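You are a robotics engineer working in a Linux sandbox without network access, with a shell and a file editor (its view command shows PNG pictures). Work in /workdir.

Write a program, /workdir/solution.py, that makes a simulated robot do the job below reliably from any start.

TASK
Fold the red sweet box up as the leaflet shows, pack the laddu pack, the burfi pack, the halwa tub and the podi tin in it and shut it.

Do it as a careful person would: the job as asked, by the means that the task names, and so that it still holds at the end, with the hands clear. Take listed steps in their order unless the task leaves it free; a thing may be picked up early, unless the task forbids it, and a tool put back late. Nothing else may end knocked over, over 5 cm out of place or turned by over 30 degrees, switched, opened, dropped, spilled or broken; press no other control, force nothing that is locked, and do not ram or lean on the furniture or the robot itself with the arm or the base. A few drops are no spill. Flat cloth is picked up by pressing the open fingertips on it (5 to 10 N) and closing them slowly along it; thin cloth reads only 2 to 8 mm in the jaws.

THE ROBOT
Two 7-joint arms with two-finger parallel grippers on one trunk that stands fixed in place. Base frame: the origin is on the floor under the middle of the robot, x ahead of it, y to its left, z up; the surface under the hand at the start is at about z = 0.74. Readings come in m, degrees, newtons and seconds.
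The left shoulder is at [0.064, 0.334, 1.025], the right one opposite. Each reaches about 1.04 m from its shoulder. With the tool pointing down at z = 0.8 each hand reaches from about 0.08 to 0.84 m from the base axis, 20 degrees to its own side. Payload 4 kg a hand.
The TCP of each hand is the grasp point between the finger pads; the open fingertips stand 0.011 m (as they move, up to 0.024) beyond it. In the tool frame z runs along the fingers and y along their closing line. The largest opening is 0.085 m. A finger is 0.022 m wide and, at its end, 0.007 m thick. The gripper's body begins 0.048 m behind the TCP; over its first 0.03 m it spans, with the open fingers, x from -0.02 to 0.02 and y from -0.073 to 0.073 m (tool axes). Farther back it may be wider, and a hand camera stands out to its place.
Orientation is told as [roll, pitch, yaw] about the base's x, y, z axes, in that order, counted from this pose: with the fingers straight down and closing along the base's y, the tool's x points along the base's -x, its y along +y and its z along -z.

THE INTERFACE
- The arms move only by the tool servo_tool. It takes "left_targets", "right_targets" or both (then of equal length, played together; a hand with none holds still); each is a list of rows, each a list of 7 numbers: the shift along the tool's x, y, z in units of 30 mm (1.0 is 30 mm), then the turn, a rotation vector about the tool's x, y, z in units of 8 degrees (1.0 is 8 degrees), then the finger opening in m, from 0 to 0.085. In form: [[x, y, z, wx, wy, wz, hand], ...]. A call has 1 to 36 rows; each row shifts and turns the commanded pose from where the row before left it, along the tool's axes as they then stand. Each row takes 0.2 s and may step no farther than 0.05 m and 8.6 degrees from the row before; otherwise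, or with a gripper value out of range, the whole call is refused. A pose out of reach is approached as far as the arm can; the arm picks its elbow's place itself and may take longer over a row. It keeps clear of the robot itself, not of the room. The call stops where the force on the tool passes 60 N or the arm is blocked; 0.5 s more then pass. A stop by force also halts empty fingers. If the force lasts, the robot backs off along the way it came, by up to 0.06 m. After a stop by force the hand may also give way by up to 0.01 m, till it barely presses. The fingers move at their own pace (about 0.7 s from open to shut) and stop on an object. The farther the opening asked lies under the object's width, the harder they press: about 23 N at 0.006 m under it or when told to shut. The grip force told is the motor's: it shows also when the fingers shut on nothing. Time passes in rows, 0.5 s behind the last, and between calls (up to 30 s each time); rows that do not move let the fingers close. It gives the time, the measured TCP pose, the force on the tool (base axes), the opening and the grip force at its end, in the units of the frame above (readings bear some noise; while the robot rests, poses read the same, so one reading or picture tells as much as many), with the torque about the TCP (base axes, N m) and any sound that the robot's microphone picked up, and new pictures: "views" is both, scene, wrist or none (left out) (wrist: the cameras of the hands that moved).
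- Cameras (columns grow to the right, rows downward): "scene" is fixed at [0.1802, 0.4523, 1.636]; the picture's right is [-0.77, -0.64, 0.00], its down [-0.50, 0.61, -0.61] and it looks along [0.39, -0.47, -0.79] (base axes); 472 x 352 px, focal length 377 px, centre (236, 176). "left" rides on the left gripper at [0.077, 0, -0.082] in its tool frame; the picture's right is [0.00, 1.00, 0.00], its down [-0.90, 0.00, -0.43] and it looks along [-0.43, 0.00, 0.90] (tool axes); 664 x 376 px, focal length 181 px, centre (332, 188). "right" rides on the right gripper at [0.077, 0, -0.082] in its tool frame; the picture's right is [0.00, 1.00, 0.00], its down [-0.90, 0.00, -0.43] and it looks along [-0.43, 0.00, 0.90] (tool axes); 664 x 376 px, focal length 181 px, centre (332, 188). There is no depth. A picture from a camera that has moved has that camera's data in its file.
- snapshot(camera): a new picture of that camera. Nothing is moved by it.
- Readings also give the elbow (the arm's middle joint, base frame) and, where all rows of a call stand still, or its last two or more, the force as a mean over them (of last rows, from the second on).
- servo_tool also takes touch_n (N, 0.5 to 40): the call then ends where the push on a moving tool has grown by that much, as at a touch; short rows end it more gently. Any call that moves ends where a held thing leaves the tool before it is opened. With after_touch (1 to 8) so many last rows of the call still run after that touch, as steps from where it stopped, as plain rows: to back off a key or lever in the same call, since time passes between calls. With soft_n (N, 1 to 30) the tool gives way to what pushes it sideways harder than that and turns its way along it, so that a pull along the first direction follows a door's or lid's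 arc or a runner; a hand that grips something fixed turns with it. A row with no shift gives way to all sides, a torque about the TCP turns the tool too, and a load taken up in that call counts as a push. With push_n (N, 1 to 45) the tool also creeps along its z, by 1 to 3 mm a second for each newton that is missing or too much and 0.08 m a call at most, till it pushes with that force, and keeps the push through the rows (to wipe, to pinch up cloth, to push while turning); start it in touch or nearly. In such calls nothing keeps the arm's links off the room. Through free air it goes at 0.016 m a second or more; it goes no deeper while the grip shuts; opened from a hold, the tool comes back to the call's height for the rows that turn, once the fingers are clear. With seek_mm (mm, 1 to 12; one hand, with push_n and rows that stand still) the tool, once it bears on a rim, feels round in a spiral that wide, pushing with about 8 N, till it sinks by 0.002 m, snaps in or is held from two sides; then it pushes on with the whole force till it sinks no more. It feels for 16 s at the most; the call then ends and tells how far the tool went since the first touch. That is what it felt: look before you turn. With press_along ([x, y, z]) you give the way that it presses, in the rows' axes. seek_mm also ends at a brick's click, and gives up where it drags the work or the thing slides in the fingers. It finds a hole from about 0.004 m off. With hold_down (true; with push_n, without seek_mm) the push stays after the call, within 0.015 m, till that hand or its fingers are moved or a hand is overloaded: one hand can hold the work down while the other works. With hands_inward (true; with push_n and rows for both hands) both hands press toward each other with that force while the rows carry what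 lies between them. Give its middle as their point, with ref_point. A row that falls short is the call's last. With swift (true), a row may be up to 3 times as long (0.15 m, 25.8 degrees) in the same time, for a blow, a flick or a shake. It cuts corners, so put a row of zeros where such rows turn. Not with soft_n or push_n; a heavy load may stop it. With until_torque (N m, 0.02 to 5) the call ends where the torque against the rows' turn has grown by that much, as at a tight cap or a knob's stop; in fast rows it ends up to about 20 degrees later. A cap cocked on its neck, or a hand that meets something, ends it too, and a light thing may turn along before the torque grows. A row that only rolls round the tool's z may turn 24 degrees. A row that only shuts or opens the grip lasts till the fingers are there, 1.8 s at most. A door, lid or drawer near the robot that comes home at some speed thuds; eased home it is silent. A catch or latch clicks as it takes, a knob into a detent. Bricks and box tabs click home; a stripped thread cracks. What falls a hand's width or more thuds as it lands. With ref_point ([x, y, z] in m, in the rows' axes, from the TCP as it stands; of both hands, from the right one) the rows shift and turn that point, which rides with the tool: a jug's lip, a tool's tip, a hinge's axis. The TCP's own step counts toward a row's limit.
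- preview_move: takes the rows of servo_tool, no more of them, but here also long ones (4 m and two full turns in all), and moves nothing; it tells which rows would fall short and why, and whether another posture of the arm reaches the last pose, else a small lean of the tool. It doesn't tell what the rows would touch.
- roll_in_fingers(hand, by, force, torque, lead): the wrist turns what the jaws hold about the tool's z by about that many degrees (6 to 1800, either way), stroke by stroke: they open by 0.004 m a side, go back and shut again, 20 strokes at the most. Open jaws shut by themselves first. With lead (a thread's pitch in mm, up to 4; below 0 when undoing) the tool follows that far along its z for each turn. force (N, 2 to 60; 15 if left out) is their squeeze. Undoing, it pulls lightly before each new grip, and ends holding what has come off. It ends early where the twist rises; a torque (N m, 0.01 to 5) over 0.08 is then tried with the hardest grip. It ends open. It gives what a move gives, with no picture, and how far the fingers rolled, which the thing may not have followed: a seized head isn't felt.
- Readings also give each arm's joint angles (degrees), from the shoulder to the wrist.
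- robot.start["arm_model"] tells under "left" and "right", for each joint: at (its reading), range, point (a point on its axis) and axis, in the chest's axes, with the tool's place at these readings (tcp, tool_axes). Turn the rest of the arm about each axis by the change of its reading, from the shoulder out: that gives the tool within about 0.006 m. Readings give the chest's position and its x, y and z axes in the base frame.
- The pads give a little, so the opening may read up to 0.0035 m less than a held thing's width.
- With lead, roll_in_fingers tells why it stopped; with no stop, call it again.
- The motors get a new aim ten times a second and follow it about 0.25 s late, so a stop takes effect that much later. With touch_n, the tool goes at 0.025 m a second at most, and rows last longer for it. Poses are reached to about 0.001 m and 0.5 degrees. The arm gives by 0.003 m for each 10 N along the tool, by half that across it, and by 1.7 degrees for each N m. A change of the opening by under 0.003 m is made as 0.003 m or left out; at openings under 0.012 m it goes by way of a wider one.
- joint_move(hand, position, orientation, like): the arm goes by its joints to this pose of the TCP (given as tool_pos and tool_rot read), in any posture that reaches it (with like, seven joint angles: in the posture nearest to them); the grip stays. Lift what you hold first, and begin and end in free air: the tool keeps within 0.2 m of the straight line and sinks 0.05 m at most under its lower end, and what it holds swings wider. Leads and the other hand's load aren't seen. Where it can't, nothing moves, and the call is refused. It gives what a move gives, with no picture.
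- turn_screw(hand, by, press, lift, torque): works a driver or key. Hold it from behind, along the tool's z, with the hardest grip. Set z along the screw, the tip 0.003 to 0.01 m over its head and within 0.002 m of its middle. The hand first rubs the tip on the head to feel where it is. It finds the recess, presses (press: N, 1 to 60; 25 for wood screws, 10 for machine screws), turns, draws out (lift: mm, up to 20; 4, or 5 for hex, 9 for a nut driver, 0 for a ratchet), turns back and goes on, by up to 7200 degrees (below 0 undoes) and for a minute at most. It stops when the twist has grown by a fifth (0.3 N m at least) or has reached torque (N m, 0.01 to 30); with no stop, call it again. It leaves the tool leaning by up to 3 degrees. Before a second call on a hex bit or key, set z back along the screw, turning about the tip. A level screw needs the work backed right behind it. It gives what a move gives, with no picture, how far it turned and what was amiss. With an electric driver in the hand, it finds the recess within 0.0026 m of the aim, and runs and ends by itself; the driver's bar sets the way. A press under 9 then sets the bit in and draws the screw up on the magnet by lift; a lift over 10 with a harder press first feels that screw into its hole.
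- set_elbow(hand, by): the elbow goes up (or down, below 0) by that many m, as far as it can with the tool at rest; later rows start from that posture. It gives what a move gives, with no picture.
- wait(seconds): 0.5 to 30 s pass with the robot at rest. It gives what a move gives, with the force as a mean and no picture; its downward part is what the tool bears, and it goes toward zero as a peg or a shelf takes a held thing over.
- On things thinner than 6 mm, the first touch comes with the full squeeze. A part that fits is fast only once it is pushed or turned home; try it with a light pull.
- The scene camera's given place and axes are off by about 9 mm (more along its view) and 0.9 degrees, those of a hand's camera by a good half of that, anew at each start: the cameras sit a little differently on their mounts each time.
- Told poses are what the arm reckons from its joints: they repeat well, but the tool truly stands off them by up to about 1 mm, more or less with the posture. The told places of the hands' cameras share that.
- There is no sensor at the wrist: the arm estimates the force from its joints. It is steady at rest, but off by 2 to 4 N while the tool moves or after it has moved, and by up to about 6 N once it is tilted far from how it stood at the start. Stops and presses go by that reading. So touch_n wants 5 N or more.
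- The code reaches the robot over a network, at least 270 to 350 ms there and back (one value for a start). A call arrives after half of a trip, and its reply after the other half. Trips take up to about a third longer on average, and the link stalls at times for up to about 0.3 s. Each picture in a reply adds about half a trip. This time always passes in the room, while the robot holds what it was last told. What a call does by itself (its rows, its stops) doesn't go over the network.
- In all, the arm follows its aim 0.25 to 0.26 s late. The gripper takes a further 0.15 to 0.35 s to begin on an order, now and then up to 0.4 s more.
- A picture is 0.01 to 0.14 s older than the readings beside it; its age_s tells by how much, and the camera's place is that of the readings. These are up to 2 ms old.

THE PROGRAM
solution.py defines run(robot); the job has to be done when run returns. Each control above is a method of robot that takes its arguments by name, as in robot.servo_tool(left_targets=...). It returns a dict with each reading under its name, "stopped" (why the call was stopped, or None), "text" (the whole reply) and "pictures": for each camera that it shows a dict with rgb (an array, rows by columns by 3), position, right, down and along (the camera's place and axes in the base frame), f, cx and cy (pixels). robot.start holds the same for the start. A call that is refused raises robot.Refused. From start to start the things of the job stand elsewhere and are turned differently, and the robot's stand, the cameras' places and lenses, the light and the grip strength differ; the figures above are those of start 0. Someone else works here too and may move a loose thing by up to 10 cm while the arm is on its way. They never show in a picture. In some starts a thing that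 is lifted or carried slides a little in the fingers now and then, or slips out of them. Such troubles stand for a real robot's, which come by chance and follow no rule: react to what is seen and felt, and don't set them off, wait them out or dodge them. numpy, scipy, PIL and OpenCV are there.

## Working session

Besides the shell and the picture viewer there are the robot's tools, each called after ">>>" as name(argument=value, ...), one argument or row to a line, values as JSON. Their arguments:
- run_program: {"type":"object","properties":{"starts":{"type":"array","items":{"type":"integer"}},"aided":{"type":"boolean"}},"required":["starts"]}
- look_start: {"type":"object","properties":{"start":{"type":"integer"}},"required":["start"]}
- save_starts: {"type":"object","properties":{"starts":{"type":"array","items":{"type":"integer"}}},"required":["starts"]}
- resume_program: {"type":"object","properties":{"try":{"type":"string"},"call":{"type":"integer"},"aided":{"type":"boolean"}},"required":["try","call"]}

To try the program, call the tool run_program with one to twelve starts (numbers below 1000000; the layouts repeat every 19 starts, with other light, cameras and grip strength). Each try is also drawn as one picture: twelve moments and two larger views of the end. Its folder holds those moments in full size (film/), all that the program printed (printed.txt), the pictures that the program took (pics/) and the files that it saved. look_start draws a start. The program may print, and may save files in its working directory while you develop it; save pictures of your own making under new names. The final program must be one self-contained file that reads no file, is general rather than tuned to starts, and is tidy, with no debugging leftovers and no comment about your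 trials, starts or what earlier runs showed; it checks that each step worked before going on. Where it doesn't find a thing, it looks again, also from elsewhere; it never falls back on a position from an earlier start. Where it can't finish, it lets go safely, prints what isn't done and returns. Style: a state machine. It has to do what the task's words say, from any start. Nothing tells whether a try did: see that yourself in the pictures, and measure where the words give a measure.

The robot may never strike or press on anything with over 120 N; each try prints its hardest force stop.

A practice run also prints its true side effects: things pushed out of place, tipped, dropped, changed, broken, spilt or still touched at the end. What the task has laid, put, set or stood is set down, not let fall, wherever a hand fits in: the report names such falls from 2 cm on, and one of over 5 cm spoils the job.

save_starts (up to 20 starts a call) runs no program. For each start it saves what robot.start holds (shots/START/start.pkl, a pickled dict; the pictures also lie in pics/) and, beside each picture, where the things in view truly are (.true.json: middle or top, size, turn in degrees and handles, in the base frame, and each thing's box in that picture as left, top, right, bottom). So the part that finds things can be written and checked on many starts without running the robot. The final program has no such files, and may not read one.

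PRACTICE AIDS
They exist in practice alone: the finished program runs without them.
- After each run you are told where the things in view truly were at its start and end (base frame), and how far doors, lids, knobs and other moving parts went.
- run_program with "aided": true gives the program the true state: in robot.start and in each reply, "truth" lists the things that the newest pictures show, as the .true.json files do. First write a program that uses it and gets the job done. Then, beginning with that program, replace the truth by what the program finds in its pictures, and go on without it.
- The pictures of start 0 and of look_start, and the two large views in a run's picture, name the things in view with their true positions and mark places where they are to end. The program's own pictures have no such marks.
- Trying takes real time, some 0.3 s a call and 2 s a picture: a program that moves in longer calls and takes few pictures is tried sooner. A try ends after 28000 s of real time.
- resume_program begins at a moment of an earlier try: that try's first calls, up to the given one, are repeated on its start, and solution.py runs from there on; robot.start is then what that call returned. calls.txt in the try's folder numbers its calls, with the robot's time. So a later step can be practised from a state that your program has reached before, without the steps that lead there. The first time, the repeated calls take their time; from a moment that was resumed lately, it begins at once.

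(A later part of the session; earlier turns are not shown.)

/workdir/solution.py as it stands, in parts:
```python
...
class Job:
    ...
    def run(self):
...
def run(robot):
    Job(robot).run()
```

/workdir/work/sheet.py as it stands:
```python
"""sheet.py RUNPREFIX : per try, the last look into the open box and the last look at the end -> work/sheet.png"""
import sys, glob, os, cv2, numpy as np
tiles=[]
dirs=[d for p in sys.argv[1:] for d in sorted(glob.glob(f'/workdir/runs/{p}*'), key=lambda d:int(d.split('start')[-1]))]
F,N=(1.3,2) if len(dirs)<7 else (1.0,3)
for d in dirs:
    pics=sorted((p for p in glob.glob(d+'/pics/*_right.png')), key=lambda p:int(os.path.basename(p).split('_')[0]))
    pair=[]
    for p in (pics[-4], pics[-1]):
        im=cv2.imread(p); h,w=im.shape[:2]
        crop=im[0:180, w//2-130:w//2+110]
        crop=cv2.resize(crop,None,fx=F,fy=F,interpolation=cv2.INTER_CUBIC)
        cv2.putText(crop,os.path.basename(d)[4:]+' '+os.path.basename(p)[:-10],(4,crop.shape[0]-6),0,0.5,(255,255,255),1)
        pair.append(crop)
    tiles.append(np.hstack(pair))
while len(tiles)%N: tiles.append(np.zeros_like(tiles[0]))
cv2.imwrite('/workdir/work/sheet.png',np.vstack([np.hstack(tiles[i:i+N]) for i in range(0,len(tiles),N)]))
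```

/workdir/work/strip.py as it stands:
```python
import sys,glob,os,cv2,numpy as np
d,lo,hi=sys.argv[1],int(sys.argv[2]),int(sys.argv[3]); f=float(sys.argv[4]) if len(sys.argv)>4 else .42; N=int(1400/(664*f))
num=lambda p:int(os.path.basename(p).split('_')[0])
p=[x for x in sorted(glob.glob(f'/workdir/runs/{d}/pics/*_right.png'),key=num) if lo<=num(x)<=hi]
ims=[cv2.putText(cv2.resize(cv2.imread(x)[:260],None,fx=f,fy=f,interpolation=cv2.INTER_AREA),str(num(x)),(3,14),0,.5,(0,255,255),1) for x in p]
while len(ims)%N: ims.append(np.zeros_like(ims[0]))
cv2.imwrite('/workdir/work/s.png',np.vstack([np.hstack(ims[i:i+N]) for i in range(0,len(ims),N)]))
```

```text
truly, parts that move: red sweet box tuck flap turns from 90 (shut) to 0 (open) degrees: -0 at the start, -18.6 to 119.9 on the way, 88 at the end; red sweet box lid turns from 90 (shut) to 0 (open) degrees: -0 at the start, -47.2 to 91.5 on the way, 91.5 at the end; red sweet box left lid wing turns from 90 (shut) to 0 (open) degrees: 0 at the start, -1.5 to 152.1 on the way, 89.4 at the end; red sweet box right lid wing turns from 90 (shut) to 0 (open) degrees: 0 at the start, 0 to 151.3 on the way, 89 at the end; red sweet box back wall turns from 90 (shut) to 0 (open) degrees: -0 at the start, -0 to 139.8 on the way, 90.8 at the end; red sweet box left back ear turns from 90 (shut) to 0 (open) degrees: 0 at the start, -10.7 to 150.6 on the way, 89.5 at the end; red sweet box right back ear turns from 90 (shut) to 0 (open) degrees: 0 at the start, -10.7 to 150.5 on the way, 89.5 at the end; red sweet box left outer wall turns from 90 (shut) to 0 (open) degrees: -0 at the start, -0 to 90.5 on the way, 89.5 at the end
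Setback in 'pack the burfi pack': the right hand was stopped: stopped in row 10 (right hand): the held thing left the tool; the commanded pose is now the measured one.
The box is folded, packed and shut.

start 133: the program ran to its end; ended at 1475 s after 585 calls; force stops 0; side effects: none; picture: runs/063_start133/film.png
truly, at the start (base frame, m): red sweet box middle [0.419, 0.054, 0.741], turned -104.0 degrees; laddu pack middle [0.425, -0.362, 0.758], turned 170.0 degrees; red sweet box inside top [0.422, 0.053, 0.743], turned -104.0 degrees; burfi pack middle [0.358, -0.259, 0.758], turned 170.0 degrees; halwa tub middle [0.339, -0.347, 0.758], turned 170.0 degrees; podi tin middle [0.444, -0.274, 0.758], turned 170.0 degrees; red sweet box front wall middle [0.335, 0.075, 0.741], turned to 0.0 degrees (shut 90.0, open 0.0); red sweet box right outer wall middle [0.387, -0.068, 0.741], turned to -0.0 degrees (shut 90.0, open 0.0); red sweet box right front ear middle [0.306, -0.042, 0.741], turned to -0.0 degrees (shut 90.0, open 0.0); red sweet box back wall middle [0.503, 0.032, 0.741], turned to -0.0 degrees (shut 90.0, open 0.0); red sweet box right wall top middle [0.379, -0.098, 0.741], turned to 0.0 degrees (shut 90.0, open 0.0); red sweet box right back ear middle [0.471, -0.085, 0.741], turned to 0.0 degrees (shut 90.0, open 0.0); red sweet box right inner wall middle [0.372, -0.128, 0.741], turned to 0.0 degrees (shut 90.0, open 0.0); red sweet box left front ear middle [0.366, 0.192, 0.741], turned to -0.0 degrees (shut 90.0, open 0.0); red sweet box left outer wall middle [0.45, 0.176, 0.741], turned to -0.0 degrees (shut 90.0, open 0.0); red sweet box left wall top middle [0.458, 0.206, 0.741], turned to 0.0 degrees (shut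 90.0, open 0.0)
truly, at the end (base frame, m): red sweet box inside top [0.442, 0.09, 0.743], turned -90.0 degrees; red sweet box lid middle [0.439, 0.09, 0.794], turned to 91.5 degrees (shut 90.0, open 0.0); red sweet box right wall top middle [0.437, -0.005, 0.797], turned to 89.6 degrees (shut 90.0, open 0.0); red sweet box left wall top middle [0.438, 0.185, 0.796], turned to 92.4 degrees (shut 90.0, open 0.0); red sweet box right lid wing middle [0.438, 0.003, 0.774], turned to 88.9 degrees (shut 90.0, open 0.0); red sweet box right inner wall middle [0.437, -0.001, 0.77], turned to 89.6 degrees (shut 90.0, open 0.0); red sweet box back wall middle [0.497, 0.09, 0.769], turned to 90.8 degrees (shut 90.0, open 0.0); red sweet box right outer wall middle [0.437, -0.008, 0.769], turned to 89.5 degrees (shut 90.0, open 0.0); red sweet box left lid wing middle [0.439, 0.177, 0.774], turned to 89.1 degrees (shut 90.0, open 0.0); red sweet box left outer wall middle [0.438, 0.189, 0.769], turned to 89.5 degrees (shut 90.0, open 0.0); red sweet box left inner wall middle [0.438, 0.182, 0.769], turned to 86.9 degrees (shut 90.0, open 0.0); red sweet box front wall middle [0.379, 0.09, 0.769], turned to 89.4 degrees (shut 90.0, open 0.0); red sweet box tuck flap middle [0.382, 0.09, 0.768], turned to 88.0 degrees (shut 90.0, open 0.0); sweet box leaflet middle [0.813, 0.109, 0.873], turned -94.0 degrees
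truly, parts that move: red sweet box front wall turns from 90 (shut) to 0 (open) degrees: 0 at the start, 0 to 137.7 on the way, 89.4 at the end; red sweet box right outer wall turns from 90 (shut) to 0 (open) degrees: -0 at the start, -0 to 91.6 on the way, 89.5 at the end; red sweet box right front ear turns from 90 (shut) to 0 (open) degrees: -0 at the start, -6.4 to 146.9 on the way, 89.5 at the end; red sweet box back wall turns from 90 (shut) to 0 (open) degrees: -0 at the start, -0 to 141.2 on the way, 90.8 at the end; red sweet box right wall top turns from 90 (shut) to 0 (open) degrees: 0 at the start, 0 to 94.3 on the way, 89.6 at the end; red sweet box right back ear turns from 90 (shut) to 0 (open) degrees: 0 at the start, -1 to 148.9 on the way, 89.5 at the end; red sweet box right inner wall turns from 90 (shut) to 0 (open) degrees: 0 at the start, 0 to 123.1 on the way, 89.6 at the end; red sweet box left front ear turns from 90 (shut) to 0 (open) degrees: -0 at the start, -6.4 to 148.2 on the way, 89.5 at the end
The box is folded, packed and shut.
```

```bash
cd /workdir; python3 work/sheet.py 063; for s in 125 129 130 132; do echo "== $s"; grep -n -i "left the tool\|thud\|fell\|fall" runs/063_start$s/calls.txt runs/063_start$s/printed.txt | cut -c1-200 | tail -5; ls runs/063_start$s; done; tail -5 runs/063_start130/calls.txt
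```

```text
== 125
calls.txt
film
film.png
pics
printed.txt
solution.py
== 129
calls.txt
film
film.png
pics
printed.txt
solution.py
== 130
runs/063_start130/printed.txt:1:Setback in 'pack the laddu pack': the right hand was stopped: stopped in row 5 (right hand): the held thing left the tool; the commanded pose is now the measured one.
calls.txt
film
film.png
pics
printed.txt
solution.py
== 132
runs/063_start132/printed.txt:1:Setback in 'pack the burfi pack': the right hand was stopped: stopped in row 10 (right hand): the held thing left the tool; the commanded pose is now the measured one.
calls.txt
film
film.png
pics
printed.txt
solution.py
613 1606.7 s servo_tool
614 1607.9 s servo_tool
615 1610.0 s joint_move
616 1610.3 s snapshot
617 1610.8 s snapshot
```

View /workdir/work/sheet.png

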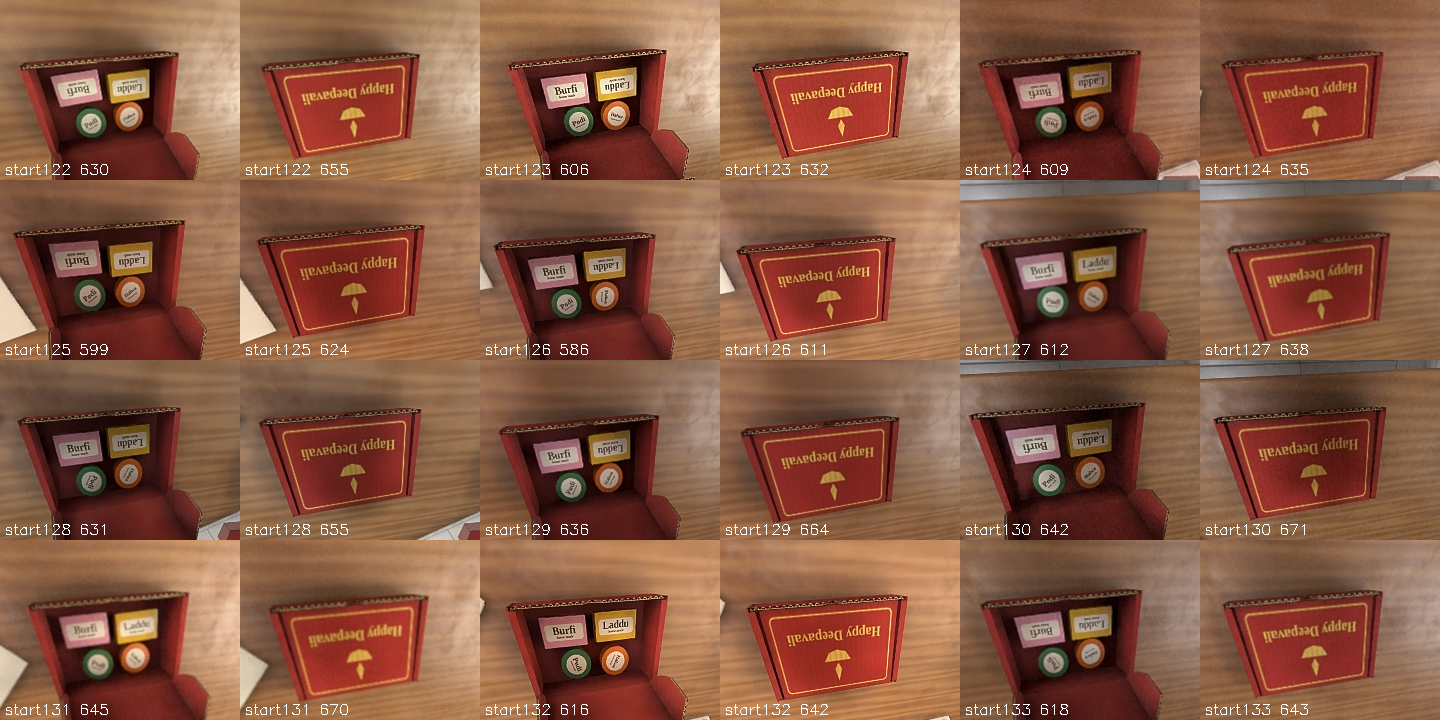

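```bash
cd /workdir; for s in 125 129; do echo "== $s"; awk '{printf "%s:%s:%s ", $1,$2,substr($4,1,5)}' runs/063_start$s/calls.txt | tr ' ' '\n' | tail -115 | head -92 | tr '\n' ' '; echo; ls runs/063_start$s/pics | grep right.png | sort -n | tail -22 | tr '\n' ' '; echo; done; python3 work/strip.py 063_start125 540 600; cp work/s.png work/s125.png; python3 work/strip.py 063_start129 555 620; cp work/s.png work/s129.png
```

```text
== 125
451:1147.0:snaps 452:1148.2:servo 453:1150.8:servo 454:1152.6:servo 455:1160.6:servo 456:1162.1:servo 457:1162.4:snaps 458:1162.9:snaps 459:1166.8:servo 460:1168.9:servo 461:1170.5:servo 462:1172.7:servo 463:1174.9:servo 464:1176.1:servo 465:1179.4:joint 466:1181.2:servo 467:1181.5:snaps 468:1184.7:servo 469:1186.7:joint 470:1187.0:snaps 471:1187.5:snaps 472:1190.7:joint 473:1191.9:servo 474:1193.6:servo 475:1193.9:snaps 476:1195.1:servo 477:1197.8:servo 478:1199.6:servo 479:1203.7:servo 480:1204.0:snaps 481:1204.5:snaps 482:1210.0:servo 483:1212.2:servo 484:1214.3:servo 485:1216.7:servo 486:1219.5:servo 487:1221.4:servo 488:1222.7:servo 489:1225.9:joint 490:1227.1:servo 491:1227.4:snaps 492:1230.6:servo 493:1231.8:servo 494:1233.8:joint 495:1234.2:snaps 496:1234.7:snaps 497:1238.1:joint 498:1239.3:servo 499:1241.7:servo 500:1242.9:servo 501:1243.2:snaps 502:1244.5:servo 503:1247.2:servo 504:1249.0:servo 505:1252.2:servo 506:1256.9:joint 507:1258.6:servo 508:1258.9:snaps 509:1262.1:servo 510:1264.2:joint 511:1264.5:snaps 512:1265.0:snaps 513:1268.0:joint 514:1268.3:snaps 515:1277.2:joint 516:1277.5:snaps 517:1283.9:joint 518:1285.2:servo 519:1286.8:servo 520:1287.1:snaps 521:1288.3:servo 522:1289.6:servo 523:1292.3:servo 524:1294.1:servo 525:1298.7:servo 526:1299.0:snaps 527:1299.5:snaps 528:1304.4:servo 529:1306.7:servo 530:1308.8:servo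 531:1311.2:servo 532:1314.0:servo 533:1315.2:servo 534:1319.3:joint 535:1320.5:servo 536:1320.8:snaps 537:1324.0:servo 538:1326.0:joint 539:1326.4:snaps 540:1326.9:snaps 541:1332.4:joint 542:1334.3:joint 
498_right.png 503_right.png 507_right.png 514_right.png 523_right.png 527_right.png 532_right.png 538_right.png 548_right.png 553_right.png 558_right.png 566_right.png 570_right.png 572_right.png 574_right.png 578_right.png 585_right.png 594_right.png 599_right.png 606_right.png 620_right.png 624_right.png 
== 129
490:1240.4:servo 491:1243.0:servo 492:1244.8:servo 493:1251.3:servo 494:1251.7:snaps 495:1252.3:snaps 496:1256.2:servo 497:1258.4:servo 498:1260.1:servo 499:1262.3:servo 500:1264.4:servo 501:1265.7:servo 502:1267.0:servo 503:1268.2:servo 504:1272.4:joint 505:1274.2:servo 506:1274.6:snaps 507:1277.9:servo 508:1280.0:joint 509:1280.3:snaps 510:1280.9:snaps 511:1286.1:joint 512:1287.9:servo 513:1289.5:servo 514:1289.9:snaps 515:1291.2:servo 516:1293.9:servo 517:1295.7:servo 518:1298.2:servo 519:1299.4:servo 520:1302.5:joint 521:1304.2:servo 522:1304.7:snaps 523:1308.0:servo 524:1310.0:joint 525:1310.4:snaps 526:1310.9:snaps 527:1314.0:joint 528:1314.3:snaps 529:1323.2:joint 530:1323.6:snaps 531:1327.3:joint 532:1329.1:servo 533:1330.9:servo 534:1331.5:snaps 535:1332.7:servo 536:1335.5:servo 537:1337.3:servo 538:1345.4:servo 539:1345.8:snaps 540:1346.3:snaps 541:1351.9:servo 542:1354.2:servo 543:1356.3:servo 544:1358.8:servo 545:1361.0:servo 546:1362.2:servo 547:1365.3:joint 548:1367.1:servo 549:1367.4:snaps 550:1370.7:servo 551:1372.7:joint 552:1373.1:snaps 553:1373.6:snaps 554:1378.5:joint 555:1379.9:servo 556:1381.7:servo 557:1382.9:servo 558:1383.3:snaps 559:1384.6:servo 560:1387.3:servo 561:1389.2:servo 562:1397.3:servo 563:1398.7:servo 564:1399.1:snaps 565:1399.6:snaps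 566:1404.5:servo 567:1406.8:servo 568:1408.9:servo 569:1411.4:servo 570:1413.6:servo 571:1416.6:joint 572:1418.3:servo 573:1418.8:snaps 574:1422.0:servo 575:1424.0:joint 576:1424.4:snaps 577:1424.9:snaps 578:1430.4:joint 579:1432.3:joint 580:1434.1:servo 581:1435.3:servo 
536_right.png 542_right.png 546_right.png 552_right.png 563_right.png 567_right.png 571_right.png 580_right.png 584_right.png 586_right.png 588_right.png 592_right.png 598_right.png 608_right.png 612_right.png 617_right.png 624_right.png 632_right.png 636_right.png 645_right.png 660_right.png 664_right.png 
```

View /workdir/work/s125.png

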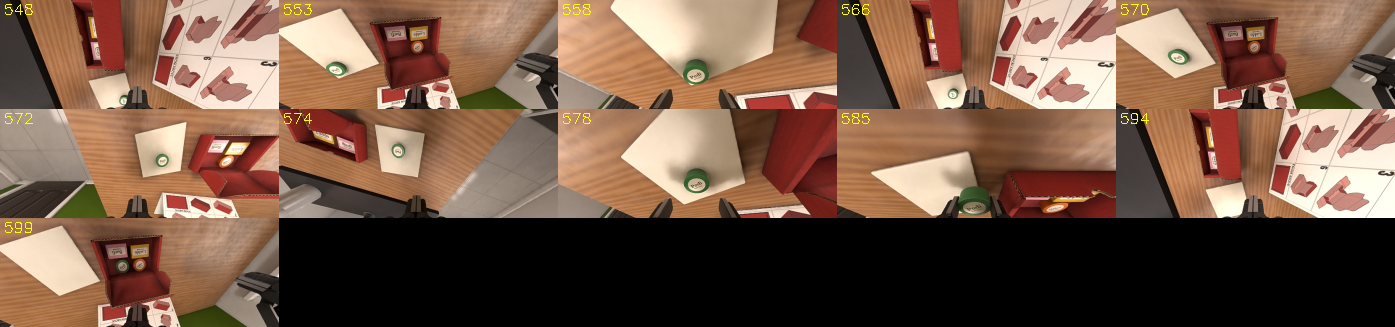

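View /workdir/work/s129.png

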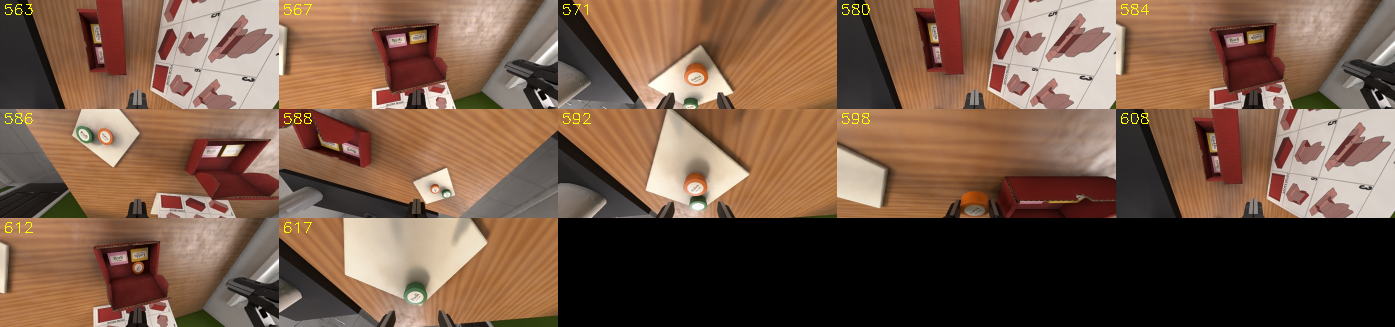

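>>> run_program(
  starts=[134,135,136,137,138,139,140],
)

```text
start 134: the program ran to its end; ended at 1519 s after 585 calls; force stops 0; side effects: none; picture: runs/064_start134/film.png
truly, at the start (base frame, m): red sweet box middle [0.418, 0.241, 0.741], turned -160.0 degrees; laddu pack middle [0.491, -0.247, 0.758], turned 113.0 degrees; red sweet box inside top [0.419, 0.237, 0.743], turned -160.0 degrees; burfi pack middle [0.542, -0.135, 0.758], turned 113.0 degrees; halwa tub middle [0.458, -0.167, 0.758], turned 113.0 degrees; podi tin middle [0.575, -0.215, 0.758], turned 113.0 degrees; draining board middle [0.516, -0.191, 0.744], turned 113.0 degrees; red sweet box tuck flap middle [0.505, 0.004, 0.741], turned to -0.0 degrees (shut 90.0, open 0.0); red sweet box left outer wall middle [0.536, 0.284, 0.741], turned to -0.0 degrees (shut 90.0, open 0.0); red sweet box left back ear middle [0.561, 0.203, 0.741], turned to 0.0 degrees (shut 90.0, open 0.0); red sweet box back wall middle [0.448, 0.16, 0.741], turned to -0.0 degrees (shut 90.0, open 0.0); red sweet box left wall top middle [0.565, 0.295, 0.741], turned to 0.0 degrees (shut 90.0, open 0.0); red sweet box left inner wall middle [0.594, 0.305, 0.741], turned to 0.0 degrees (shut 90.0, open 0.0); red sweet box left front ear middle [0.502, 0.363, 0.741], turned to -0.0 degrees (shut 90.0, open 0.0); red sweet box front wall middle [0.388, 0.322, 0.741], turned to 0.0 degrees (shut 90.0, open 0.0); red sweet box left lid wing middle [0.578, 0.116, 0.741], turned to 0.0 degrees (shut 90.0, open 0.0)
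truly, at the end (base frame, m): red sweet box inside top [0.442, 0.092, 0.743], turned -91.0 degrees; red sweet box lid middle [0.439, 0.092, 0.794], turned to 91.5 degrees (shut 90.0, open 0.0); red sweet box right wall top middle [0.437, -0.003, 0.797], turned to 89.7 degrees (shut 90.0, open 0.0); red sweet box left wall top middle [0.439, 0.187, 0.796], turned to 93.7 degrees (shut 90.0, open 0.0); red sweet box right lid wing middle [0.437, 0.005, 0.774], turned to 88.9 degrees (shut 90.0, open 0.0); red sweet box right inner wall middle [0.437, 0.001, 0.77], turned to 89.6 degrees (shut 90.0, open 0.0); red sweet box back wall middle [0.497, 0.091, 0.769], turned to 90.8 degrees (shut 90.0, open 0.0); red sweet box right outer wall middle [0.437, -0.007, 0.769], turned to 89.5 degrees (shut 90.0, open 0.0); red sweet box left lid wing middle [0.439, 0.179, 0.774], turned to 89.0 degrees (shut 90.0, open 0.0); red sweet box left outer wall middle [0.439, 0.191, 0.769], turned to 89.5 degrees (shut 90.0, open 0.0); red sweet box left inner wall middle [0.439, 0.183, 0.769], turned to 85.5 degrees (shut 90.0, open 0.0); red sweet box front wall middle [0.379, 0.093, 0.769], turned to 89.4 degrees (shut 90.0, open 0.0); red sweet box tuck flap middle [0.382, 0.093, 0.768], turned to 88.0 degrees (shut 90.0, open 0.0); draining board middle [0.516, -0.191, 0.744], turned 113.0 degrees; sweet box leaflet middle [0.801, 0.223, 0.873], turned -86.0 degrees
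truly, parts that move: red sweet box tuck flap turns from 90 (shut) to 0 (open) degrees: -0 at the start, -18.9 to 119.5 on the way, 88 at the end; red sweet box left outer wall turns from 90 (shut) to 0 (open) degrees: -0 at the start, -0 to 90.4 on the way, 89.5 at the end; red sweet box left back ear turns from 90 (shut) to 0 (open) degrees: 0 at the start, -13.6 to 149.9 on the way, 89.5 at the end; red sweet box back wall turns from 90 (shut) to 0 (open) degrees: -0 at the start, -0.1 to 141.2 on the way, 90.8 at the end; red sweet box left wall top turns from 90 (shut) to 0 (open) degrees: 0 at the start, 0 to 98.3 on the way, 93.7 at the end; red sweet box left inner wall turns from 90 (shut) to 0 (open) degrees: 0 at the start, 0 to 108.6 on the way, 85.5 at the end; red sweet box left front ear turns from 90 (shut) to 0 (open) degrees: -0 at the start, -7 to 148.3 on the way, 89.5 at the end; red sweet box front wall turns from 90 (shut) to 0 (open) degrees: 0 at the start, 0 to 138 on the way, 89.4 at the end
The box is folded, packed and shut.

start 135: the program ran to its end; ended at 1405 s after 578 calls; force stops 0; side effects: none; picture: runs/064_start135/film.png
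truly, at the start (base frame, m): red sweet box middle [0.377, 0.075, 0.741], turned -94.0 degrees; laddu pack middle [0.416, -0.222, 0.758], turned -52.0 degrees; red sweet box inside top [0.381, 0.075, 0.743], turned -94.0 degrees; burfi pack middle [0.397, -0.343, 0.758], turned -52.0 degrees; halwa tub middle [0.47, -0.29, 0.758], turned -52.0 degrees; podi tin middle [0.343, -0.275, 0.758], turned -52.0 degrees; draining board middle [0.407, -0.283, 0.744], turned -52.0 degrees; red sweet box back wall middle [0.463, 0.07, 0.741], turned to -0.0 degrees (shut 90.0, open 0.0); red sweet box lid middle [0.548, 0.065, 0.741], turned to -0.0 degrees (shut 90.0, open 0.0); red sweet box right back ear middle [0.454, -0.051, 0.741], turned to 0.0 degrees (shut 90.0, open 0.0); red sweet box left back ear middle [0.469, 0.191, 0.741], turned to 0.0 degrees (shut 90.0, open 0.0); red sweet box right lid wing middle [0.543, -0.042, 0.741], turned to 0.0 degrees (shut 90.0, open 0.0); red sweet box right outer wall middle [0.369, -0.05, 0.741], turned to -0.0 degrees (shut 90.0, open 0.0); red sweet box left lid wing middle [0.556, 0.171, 0.741], turned to 0.0 degrees (shut 90.0, open 0.0); red sweet box left outer wall middle [0.385, 0.201, 0.741], turned to -0.0 degrees (shut 90.0, open 0.0); red sweet box front wall middle [0.291, 0.081, 0.741], turned to 0.0 degrees (shut 90.0, open 0.0)
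truly, at the end (base frame, m): red sweet box inside top [0.442, 0.091, 0.743], turned -90.0 degrees; red sweet box lid middle [0.439, 0.091, 0.794], turned to 91.5 degrees (shut 90.0, open 0.0); red sweet box right wall top middle [0.439, -0.004, 0.797], turned to 83.0 degrees (shut 90.0, open 0.0); red sweet box left wall top middle [0.438, 0.186, 0.796], turned to 92.5 degrees (shut 90.0, open 0.0); red sweet box right lid wing middle [0.439, 0.004, 0.774], turned to 89.0 degrees (shut 90.0, open 0.0); red sweet box right inner wall middle [0.439, 0.0, 0.77], turned to 96.2 degrees (shut 90.0, open 0.0); red sweet box back wall middle [0.497, 0.091, 0.769], turned to 90.8 degrees (shut 90.0, open 0.0); red sweet box right outer wall middle [0.439, -0.008, 0.769], turned to 89.5 degrees (shut 90.0, open 0.0); red sweet box left lid wing middle [0.438, 0.178, 0.774], turned to 88.9 degrees (shut 90.0, open 0.0); red sweet box left outer wall middle [0.438, 0.19, 0.769], turned to 89.5 degrees (shut 90.0, open 0.0); red sweet box left inner wall middle [0.438, 0.182, 0.769], turned to 86.7 degrees (shut 90.0, open 0.0); red sweet box front wall middle [0.379, 0.091, 0.769], turned to 89.4 degrees (shut 90.0, open 0.0); red sweet box tuck flap middle [0.382, 0.091, 0.768], turned to 88.0 degrees (shut 90.0, open 0.0); sweet box leaflet middle [0.753, 0.022, 0.873], turned -95.0 degrees; draining board middle [0.407, -0.283, 0.744], turned -52.0 degrees
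truly, parts that move: red sweet box back wall turns from 90 (shut) to 0 (open) degrees: -0 at the start, -0 to 140.9 on the way, 90.8 at the end; red sweet box lid turns from 90 (shut) to 0 (open) degrees: -0 at the start, -47.8 to 91.5 on the way, 91.5 at the end; red sweet box right back ear turns from 90 (shut) to 0 (open) degrees: 0 at the start, -0.9 to 147.9 on the way, 89.5 at the end; red sweet box left back ear turns from 90 (shut) to 0 (open) degrees: 0 at the start, -13.1 to 148 on the way, 89.5 at the end; red sweet box right lid wing turns from 90 (shut) to 0 (open) degrees: 0 at the start, 0 to 151.1 on the way, 89 at the end; red sweet box right outer wall turns from 90 (shut) to 0 (open) degrees: -0 at the start, -0 to 90.9 on the way, 89.5 at the end; red sweet box left lid wing turns from 90 (shut) to 0 (open) degrees: 0 at the start, -1.5 to 150.8 on the way, 88.9 at the end; red sweet box left outer wall turns from 90 (shut) to 0 (open) degrees: -0 at the start, -0 to 90.5 on the way, 89.5 at the end
The box is folded, packed and shut.

start 136: the program ran to its end; ended at 1572 s after 618 calls; force stops 0; side effects: none; picture: runs/064_start136/film.png
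truly, at the start (base frame, m): red sweet box middle [0.393, 0.126, 0.741], turned -54.0 degrees; laddu pack middle [0.379, -0.251, 0.758], turned 134.0 degrees; red sweet box inside top [0.396, 0.129, 0.743], turned -54.0 degrees; burfi pack middle [0.385, -0.128, 0.758], turned 134.0 degrees; halwa tub middle [0.319, -0.189, 0.758], turned 134.0 degrees; podi tin middle [0.446, -0.191, 0.758], turned 134.0 degrees; red sweet box back wall middle [0.463, 0.178, 0.741], turned to -0.0 degrees (shut 90.0, open 0.0); red sweet box right outer wall middle [0.468, 0.025, 0.741], turned to -0.0 degrees (shut 90.0, open 0.0); red sweet box right back ear middle [0.533, 0.08, 0.741], turned to 0.0 degrees (shut 90.0, open 0.0); red sweet box right wall top middle [0.486, 0.0, 0.741], turned to 0.0 degrees (shut 90.0, open 0.0); draining board middle [0.382, -0.19, 0.744], turned 134.0 degrees; red sweet box front wall middle [0.324, 0.075, 0.741], turned to 0.0 degrees (shut 90.0, open 0.0); red sweet box lid middle [0.531, 0.228, 0.741], turned to -0.0 degrees (shut 90.0, open 0.0); red sweet box right front ear middle [0.396, -0.022, 0.741], turned to -0.0 degrees (shut 90.0, open 0.0); red sweet box right lid wing middle [0.596, 0.143, 0.741], turned to 0.0 degrees (shut 90.0, open 0.0); red sweet box right inner wall middle [0.504, -0.024, 0.741], turned to 0.0 degrees (shut 90.0, open 0.0)
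truly, at the end (base frame, m): red sweet box inside top [0.444, 0.091, 0.743], turned -91.0 degrees; red sweet box lid middle [0.44, 0.091, 0.794], turned to 91.5 degrees (shut 90.0, open 0.0); red sweet box right wall top middle [0.438, -0.004, 0.797], turned to 89.3 degrees (shut 90.0, open 0.0); red sweet box left wall top middle [0.441, 0.186, 0.796], turned to 92.5 degrees (shut 90.0, open 0.0); red sweet box right lid wing middle [0.439, 0.004, 0.774], turned to 89.9 degrees (shut 90.0, open 0.0); red sweet box right inner wall middle [0.438, -0.001, 0.77], turned to 90.0 degrees (shut 90.0, open 0.0); red sweet box back wall middle [0.498, 0.09, 0.769], turned to 90.8 degrees (shut 90.0, open 0.0); red sweet box right outer wall middle [0.438, -0.008, 0.769], turned to 89.5 degrees (shut 90.0, open 0.0); red sweet box left lid wing middle [0.441, 0.178, 0.774], turned to 88.9 degrees (shut 90.0, open 0.0); red sweet box left outer wall middle [0.441, 0.189, 0.769], turned to 89.5 degrees (shut 90.0, open 0.0); red sweet box left inner wall middle [0.441, 0.182, 0.769], turned to 86.7 degrees (shut 90.0, open 0.0); red sweet box front wall middle [0.38, 0.092, 0.769], turned to 89.4 degrees (shut 90.0, open 0.0); red sweet box tuck flap middle [0.383, 0.092, 0.768], turned to 88.0 degrees (shut 90.0, open 0.0); draining board middle [0.382, -0.19, 0.744], turned 134.0 degrees; sweet box leaflet middle [0.801, 0.146, 0.873], turned -103.0 degrees
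truly, parts that move: red sweet box back wall turns from 90 (shut) to 0 (open) degrees: -0 at the start, -0 to 141.2 on the way, 90.8 at the end; red sweet box right outer wall turns from 90 (shut) to 0 (open) degrees: -0 at the start, -0 to 91.4 on the way, 89.5 at the end; red sweet box right back ear turns from 90 (shut) to 0 (open) degrees: 0 at the start, -1 to 150.1 on the way, 89.5 at the end; red sweet box right wall top turns from 90 (shut) to 0 (open) degrees: 0 at the start, 0 to 93.9 on the way, 89.3 at the end; red sweet box front wall turns from 90 (shut) to 0 (open) degrees: 0 at the start, 0 to 137.9 on the way, 89.4 at the end; red sweet box lid turns from 90 (shut) to 0 (open) degrees: -0 at the start, -48.8 to 91.5 on the way, 91.5 at the end; red sweet box right front ear turns from 90 (shut) to 0 (open) degrees: -0 at the start, -6.8 to 146.3 on the way, 89.5 at the end; red sweet box right lid wing turns from 90 (shut) to 0 (open) degrees: 0 at the start, 0 to 152.1 on the way, 89.9 at the end
Setback in 'roll the left wall over and latch it': the wall did not come up.
Setback in 'pack the laddu pack': the right hand was stopped: stopped in row 12 (right hand): the held thing left the tool; the commanded pose is now the measured one.
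The box is folded, packed and shut.

start 137: the program ran to its end; ended at 1384 s after 556 calls; force stops 0; side effects: none; picture: runs/064_start137/film.png
truly, at the start (base frame, m): red sweet box middle [0.417, 0.227, 0.741], turned -71.0 degrees; laddu pack middle [0.396, -0.13, 0.758], turned 14.0 degrees; red sweet box inside top [0.42, 0.229, 0.743], turned -71.0 degrees; burfi pack middle [0.499, -0.197, 0.758], turned 14.0 degrees; halwa tub middle [0.48, -0.109, 0.758], turned 14.0 degrees; podi tin middle [0.415, -0.218, 0.758], turned 14.0 degrees; draining board middle [0.448, -0.164, 0.744], turned 14.0 degrees; red sweet box back wall middle [0.499, 0.255, 0.741], turned to -0.0 degrees (shut 90.0, open 0.0); red sweet box right back ear middle [0.536, 0.14, 0.741], turned to 0.0 degrees (shut 90.0, open 0.0); red sweet box lid middle [0.579, 0.283, 0.741], turned to -0.0 degrees (shut 90.0, open 0.0); red sweet box right outer wall middle [0.457, 0.108, 0.741], turned to -0.0 degrees (shut 90.0, open 0.0); red sweet box right lid wing middle [0.615, 0.182, 0.741], turned to 0.0 degrees (shut 90.0, open 0.0); red sweet box right wall top middle [0.467, 0.079, 0.741], turned to 0.0 degrees (shut 90.0, open 0.0); red sweet box right inner wall middle [0.477, 0.05, 0.741], turned to 0.0 degrees (shut 90.0, open 0.0); red sweet box left back ear middle [0.458, 0.369, 0.741], turned to 0.0 degrees (shut 90.0, open 0.0); red sweet box front wall middle [0.335, 0.2, 0.741], turned to 0.0 degrees (shut 90.0, open 0.0)
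truly, at the end (base frame, m): red sweet box inside top [0.444, 0.093, 0.743], turned -90.0 degrees; red sweet box lid middle [0.441, 0.093, 0.794], turned to 91.5 degrees (shut 90.0, open 0.0); red sweet box right wall top middle [0.439, -0.003, 0.797], turned to 89.5 degrees (shut 90.0, open 0.0); red sweet box left wall top middle [0.44, 0.188, 0.796], turned to 92.5 degrees (shut 90.0, open 0.0); red sweet box right lid wing middle [0.44, 0.005, 0.774], turned to 89.3 degrees (shut 90.0, open 0.0); red sweet box right inner wall middle [0.439, 0.001, 0.77], turned to 89.7 degrees (shut 90.0, open 0.0); red sweet box back wall middle [0.498, 0.092, 0.769], turned to 90.8 degrees (shut 90.0, open 0.0); red sweet box right outer wall middle [0.439, -0.006, 0.769], turned to 89.5 degrees (shut 90.0, open 0.0); red sweet box left lid wing middle [0.44, 0.18, 0.774], turned to 89.1 degrees (shut 90.0, open 0.0); red sweet box left outer wall middle [0.44, 0.191, 0.769], turned to 89.5 degrees (shut 90.0, open 0.0); red sweet box left inner wall middle [0.44, 0.184, 0.769], turned to 86.7 degrees (shut 90.0, open 0.0); red sweet box front wall middle [0.381, 0.093, 0.769], turned to 89.3 degrees (shut 90.0, open 0.0); red sweet box tuck flap middle [0.384, 0.093, 0.768], turned to 88.0 degrees (shut 90.0, open 0.0); draining board middle [0.448, -0.164, 0.744], turned 14.0 degrees; sweet box leaflet middle [0.846, 0.147, 0.873], turned -82.0 degrees
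truly, parts that move: red sweet box back wall turns from 90 (shut) to 0 (open) degrees: -0 at the start, -0 to 140.1 on the way, 90.8 at the end; red sweet box right back ear turns from 90 (shut) to 0 (open) degrees: 0 at the start, -1 to 147.2 on the way, 89.5 at the end; red sweet box lid turns from 90 (shut) to 0 (open) degrees: -0 at the start, -46.7 to 91.5 on the way, 91.5 at the end; red sweet box right outer wall turns from 90 (shut) to 0 (open) degrees: -0 at the start, -0 to 90.6 on the way, 89.5 at the end; red sweet box right lid wing turns from 90 (shut) to 0 (open) degrees: 0 at the start, 0 to 151.2 on the way, 89.3 at the end; red sweet box right wall top turns from 90 (shut) to 0 (open) degrees: 0 at the start, 0 to 94.3 on the way, 89.5 at the end; red sweet box right inner wall turns from 90 (shut) to 0 (open) degrees: 0 at the start, 0 to 126.9 on the way, 89.7 at the end; red sweet box left back ear turns from 90 (shut) to 0 (open) degrees: 0 at the start, -11.4 to 148.4 on the way, 89.5 at the end
The box is folded, packed and shut.

start 138: the program ran to its end; ended at 1611 s after 590 calls; force stops 0; side effects: none; picture: runs/064_start138/film.png
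truly, at the start (base frame, m): red sweet box middle [0.505, 0.222, 0.741], turned -113.0 degrees; laddu pack middle [0.573, -0.06, 0.758], turned -12.0 degrees; red sweet box inside top [0.509, 0.221, 0.743], turned -113.0 degrees; burfi pack middle [0.637, -0.165, 0.758], turned -12.0 degrees; halwa tub middle [0.659, -0.078, 0.758], turned -12.0 degrees; podi tin middle [0.552, -0.147, 0.758], turned -12.0 degrees; red sweet box left outer wall middle [0.554, 0.338, 0.741], turned to -0.0 degrees (shut 90.0, open 0.0); red sweet box left front ear middle [0.474, 0.367, 0.741], turned to -0.0 degrees (shut 90.0, open 0.0); red sweet box front wall middle [0.426, 0.256, 0.741], turned to 0.0 degrees (shut 90.0, open 0.0); red sweet box left wall top middle [0.566, 0.367, 0.741], turned to 0.0 degrees (shut 90.0, open 0.0); red sweet box left back ear middle [0.631, 0.3, 0.741], turned to 0.0 degrees (shut 90.0, open 0.0); red sweet box back wall middle [0.585, 0.188, 0.741], turned to -0.0 degrees (shut 90.0, open 0.0); red sweet box left inner wall middle [0.578, 0.395, 0.741], turned to 0.0 degrees (shut 90.0, open 0.0); red sweet box right outer wall middle [0.455, 0.107, 0.741], turned to -0.0 degrees (shut 90.0, open 0.0); red sweet box left lid wing middle [0.706, 0.253, 0.741], turned to 0.0 degrees (shut 90.0, open 0.0); red sweet box lid middle [0.663, 0.155, 0.741], turned to -0.0 degrees (shut 90.0, open 0.0)
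truly, at the end (base frame, m): red sweet box inside top [0.441, 0.118, 0.743], turned -91.0 degrees; red sweet box lid middle [0.438, 0.118, 0.794], turned to 91.5 degrees (shut 90.0, open 0.0); red sweet box right wall top middle [0.436, 0.023, 0.797], turned to 89.8 degrees (shut 90.0, open 0.0); red sweet box left wall top middle [0.438, 0.213, 0.796], turned to 93.6 degrees (shut 90.0, open 0.0); red sweet box right lid wing middle [0.436, 0.031, 0.774], turned to 89.0 degrees (shut 90.0, open 0.0); red sweet box right inner wall middle [0.436, 0.027, 0.77], turned to 89.5 degrees (shut 90.0, open 0.0); red sweet box back wall middle [0.496, 0.117, 0.769], turned to 90.8 degrees (shut 90.0, open 0.0); red sweet box right outer wall middle [0.436, 0.02, 0.769], turned to 89.5 degrees (shut 90.0, open 0.0); red sweet box left lid wing middle [0.438, 0.206, 0.774], turned to 89.1 degrees (shut 90.0, open 0.0); red sweet box left outer wall middle [0.438, 0.217, 0.769], turned to 89.5 degrees (shut 90.0, open 0.0); red sweet box left inner wall middle [0.438, 0.21, 0.769], turned to 85.6 degrees (shut 90.0, open 0.0); red sweet box front wall middle [0.378, 0.119, 0.769], turned to 89.4 degrees (shut 90.0, open 0.0); red sweet box tuck flap middle [0.381, 0.119, 0.768], turned to 88.0 degrees (shut 90.0, open 0.0); draining board middle [0.605, -0.112, 0.744], turned -12.0 degrees
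truly, parts that move: red sweet box left outer wall turns from 90 (shut) to 0 (open) degrees: -0 at the start, -0 to 90.4 on the way, 89.5 at the end; red sweet box left front ear turns from 90 (shut) to 0 (open) degrees: -0 at the start, -6.3 to 148.5 on the way, 89.5 at the end; red sweet box front wall turns from 90 (shut) to 0 (open) degrees: 0 at the start, 0 to 137.6 on the way, 89.4 at the end; red sweet box left wall top turns from 90 (shut) to 0 (open) degrees: 0 at the start, 0 to 99.5 on the way, 93.6 at the end; red sweet box left back ear turns from 90 (shut) to 0 (open) degrees: 0 at the start, -11.1 to 148.3 on the way, 89.5 at the end; red sweet box back wall turns from 90 (shut) to 0 (open) degrees: -0 at the start, -0 to 140 on the way, 90.8 at the end; red sweet box left inner wall turns from 90 (shut) to 0 (open) degrees: 0 at the start, 0 to 107.8 on the way, 85.6 at the end; red sweet box right outer wall turns from 90 (shut) to 0 (open) degrees: -0 at the start, -0 to 90.6 on the way, 89.5 at the end
The box is folded, packed and shut.

start 139: the program ran to its end; ended at 1540 s after 583 calls; force stops 0; side effects: none; picture: runs/064_start139/film.png
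truly, at the start (base frame, m): red sweet box middle [0.517, 0.152, 0.741], turned 23.0 degrees; laddu pack middle [0.582, -0.296, 0.758], turned 135.0 degrees; red sweet box inside top [0.515, 0.156, 0.743], turned 23.0 degrees; burfi pack middle [0.587, -0.173, 0.758], turned 135.0 degrees; halwa tub middle [0.52, -0.234, 0.758], turned 135.0 degrees; podi tin middle [0.648, -0.235, 0.758], turned 135.0 degrees; red sweet box left outer wall middle [0.401, 0.102, 0.741], turned to -0.0 degrees (shut 90.0, open 0.0); red sweet box left front ear middle [0.44, 0.026, 0.741], turned to -0.0 degrees (shut 90.0, open 0.0); red sweet box left wall top middle [0.373, 0.09, 0.741], turned to 0.0 degrees (shut 90.0, open 0.0); red sweet box front wall middle [0.551, 0.073, 0.741], turned to 0.0 degrees (shut 90.0, open 0.0); red sweet box left inner wall middle [0.345, 0.078, 0.741], turned to 0.0 degrees (shut 90.0, open 0.0); red sweet box left back ear middle [0.372, 0.183, 0.741], turned to 0.0 degrees (shut 90.0, open 0.0); red sweet box back wall middle [0.483, 0.232, 0.741], turned to -0.0 degrees (shut 90.0, open 0.0); draining board middle [0.584, -0.235, 0.744], turned 135.0 degrees; red sweet box left lid wing middle [0.35, 0.269, 0.741], turned to 0.0 degrees (shut 90.0, open 0.0); red sweet box right front ear middle [0.662, 0.122, 0.741], turned to -0.0 degrees (shut 90.0, open 0.0)
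truly, at the end (base frame, m): red sweet box lid middle [0.443, 0.091, 0.794], turned to 91.5 degrees (shut 90.0, open 0.0); red sweet box right wall top middle [0.443, -0.004, 0.797], turned to 89.4 degrees (shut 90.0, open 0.0); red sweet box left wall top middle [0.443, 0.186, 0.796], turned to 92.5 degrees (shut 90.0, open 0.0); red sweet box right lid wing middle [0.443, 0.004, 0.774], turned to 89.7 degrees (shut 90.0, open 0.0); red sweet box right inner wall middle [0.443, -0.001, 0.77], turned to 89.9 degrees (shut 90.0, open 0.0); red sweet box right outer wall middle [0.443, -0.008, 0.769], turned to 89.5 degrees (shut 90.0, open 0.0); red sweet box back wall middle [0.501, 0.091, 0.769], turned to 90.8 degrees (shut 90.0, open 0.0); red sweet box left lid wing middle [0.443, 0.178, 0.774], turned to 89.4 degrees (shut 90.0, open 0.0); red sweet box left outer wall middle [0.443, 0.189, 0.769], turned to 89.5 degrees (shut 90.0, open 0.0); red sweet box left inner wall middle [0.443, 0.182, 0.769], turned to 86.8 degrees (shut 90.0, open 0.0); red sweet box front wall middle [0.383, 0.091, 0.769], turned to 89.4 degrees (shut 90.0, open 0.0); red sweet box tuck flap middle [0.386, 0.091, 0.768], turned to 88.0 degrees (shut 90.0, open 0.0); draining board middle [0.584, -0.235, 0.744], turned 135.0 degrees; sweet box leaflet middle [0.85, 0.13, 0.873], turned -90.0 degrees
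truly, parts that move: red sweet box left outer wall turns from 90 (shut) to 0 (open) degrees: -0 at the start, -0 to 90.5 on the way, 89.5 at the end; red sweet box left front ear turns from 90 (shut) to 0 (open) degrees: -0 at the start, -8.3 to 147.8 on the way, 89.5 at the end; red sweet box left wall top turns from 90 (shut) to 0 (open) degrees: 0 at the start, 0 to 94.1 on the way, 92.5 at the end; red sweet box front wall turns from 90 (shut) to 0 (open) degrees: 0 at the start, 0 to 138.6 on the way, 89.4 at the end; red sweet box left inner wall turns from 90 (shut) to 0 (open) degrees: 0 at the start, 0 to 122.5 on the way, 86.8 at the end; red sweet box left back ear turns from 90 (shut) to 0 (open) degrees: 0 at the start, -10.3 to 148.8 on the way, 89.5 at the end; red sweet box back wall turns from 90 (shut) to 0 (open) degrees: -0 at the start, -0 to 139.6 on the way, 90.8 at the end; red sweet box left lid wing turns from 90 (shut) to 0 (open) degrees: 0 at the start, -1.2 to 151.8 on the way, 89.4 at the end
The box is folded, packed and shut.

start 140: the program ran to its end; ended at 1512 s after 585 calls; force stops 0; side effects: none; picture: runs/064_start140/film.png
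truly, at the start (base frame, m): red sweet box middle [0.464, 0.24, 0.741], turned -40.0 degrees; laddu pack middle [0.477, -0.156, 0.758], turned 40.0 degrees; red sweet box inside top [0.467, 0.243, 0.743], turned -40.0 degrees; burfi pack middle [0.6, -0.171, 0.758], turned 40.0 degrees; halwa tub middle [0.544, -0.101, 0.758], turned 40.0 degrees; podi tin middle [0.533, -0.227, 0.758], turned 40.0 degrees; red sweet box back wall middle [0.52, 0.306, 0.741], turned to -0.0 degrees (shut 90.0, open 0.0); red sweet box lid middle [0.575, 0.37, 0.741], turned to -0.0 degrees (shut 90.0, open 0.0); red sweet box right back ear middle [0.611, 0.226, 0.741], turned to 0.0 degrees (shut 90.0, open 0.0); red sweet box right lid wing middle [0.658, 0.302, 0.741], turned to 0.0 degrees (shut 90.0, open 0.0); red sweet box left back ear middle [0.427, 0.383, 0.741], turned to 0.0 degrees (shut 90.0, open 0.0); red sweet box left lid wing middle [0.495, 0.441, 0.741], turned to 0.0 degrees (shut 90.0, open 0.0); red sweet box tuck flap middle [0.628, 0.432, 0.741], turned to -0.0 degrees (shut 90.0, open 0.0); red sweet box right outer wall middle [0.56, 0.158, 0.741], turned to -0.0 degrees (shut 90.0, open 0.0); red sweet box right wall top middle [0.583, 0.138, 0.741], turned to 0.0 degrees (shut 90.0, open 0.0); red sweet box left outer wall middle [0.368, 0.321, 0.741], turned to -0.0 degrees (shut 90.0, open 0.0)
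truly, at the end (base frame, m): red sweet box inside top [0.442, 0.091, 0.743], turned -90.0 degrees; red sweet box lid middle [0.439, 0.091, 0.794], turned to 91.5 degrees (shut 90.0, open 0.0); red sweet box right wall top middle [0.437, -0.004, 0.797], turned to 89.3 degrees (shut 90.0, open 0.0); red sweet box left wall top middle [0.438, 0.186, 0.796], turned to 92.4 degrees (shut 90.0, open 0.0); red sweet box right lid wing middle [0.438, 0.004, 0.774], turned to 88.9 degrees (shut 90.0, open 0.0); red sweet box right inner wall middle [0.438, 0.0, 0.77], turned to 90.0 degrees (shut 90.0, open 0.0); red sweet box back wall middle [0.496, 0.091, 0.769], turned to 90.8 degrees (shut 90.0, open 0.0); red sweet box right outer wall middle [0.437, -0.008, 0.769], turned to 89.5 degrees (shut 90.0, open 0.0); red sweet box left lid wing middle [0.438, 0.178, 0.774], turned to 88.9 degrees (shut 90.0, open 0.0); red sweet box left outer wall middle [0.438, 0.189, 0.769], turned to 89.5 degrees (shut 90.0, open 0.0); red sweet box front wall middle [0.379, 0.091, 0.769], turned to 89.4 degrees (shut 90.0, open 0.0); red sweet box tuck flap middle [0.382, 0.091, 0.768], turned to 88.0 degrees (shut 90.0, open 0.0); red sweet box left inner wall middle [0.438, 0.182, 0.769], turned to 86.8 degrees (shut 90.0, open 0.0); draining board middle [0.539, -0.164, 0.744], turned 40.0 degrees; sweet box leaflet middle [0.842, 0.223, 0.873], turned -107.0 degrees
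truly, parts that move: red sweet box back wall turns from 90 (shut) to 0 (open) degrees: -0 at the start, -0.1 to 140.3 on the way, 90.8 at the end; red sweet box lid turns from 90 (shut) to 0 (open) degrees: -0 at the start, -47.4 to 91.5 on the way, 91.5 at the end; red sweet box right back ear turns from 90 (shut) to 0 (open) degrees: 0 at the start, -0.8 to 147 on the way, 89.5 at the end; red sweet box right lid wing turns from 90 (shut) to 0 (open) degrees: 0 at the start, 0 to 150.8 on the way, 88.9 at the end; red sweet box left back ear turns from 90 (shut) to 0 (open) degrees: 0 at the start, -11.8 to 147.2 on the way, 89.5 at the end; red sweet box left lid wing turns from 90 (shut) to 0 (open) degrees: 0 at the start, -1.5 to 150.2 on the way, 88.9 at the end; red sweet box tuck flap turns from 90 (shut) to 0 (open) degrees: -0 at the start, -19.7 to 118.2 on the way, 88 at the end; red sweet box right outer wall turns from 90 (shut) to 0 (open) degrees: -0 at the start, -0 to 90.8 on the way, 89.5 at the end
The box is folded, packed and shut.
```

```bash
cd /workdir; python3 work/sheet.py 064; python3 - <<'EOF'
import subprocess,cv2,numpy as np
out=[]
for d,lo,hi in (("063_start130",515,565),("063_start132",505,560)):
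    subprocess.run(["python3","work/strip.py",d,str(lo),str(hi)]); out.append(cv2.imread("work/s.png"))
cv2.imwrite("work/slips.png",np.vstack(out))
EOF
cmp solution.py work/sol_063.py && echo same
```

```text
same
```

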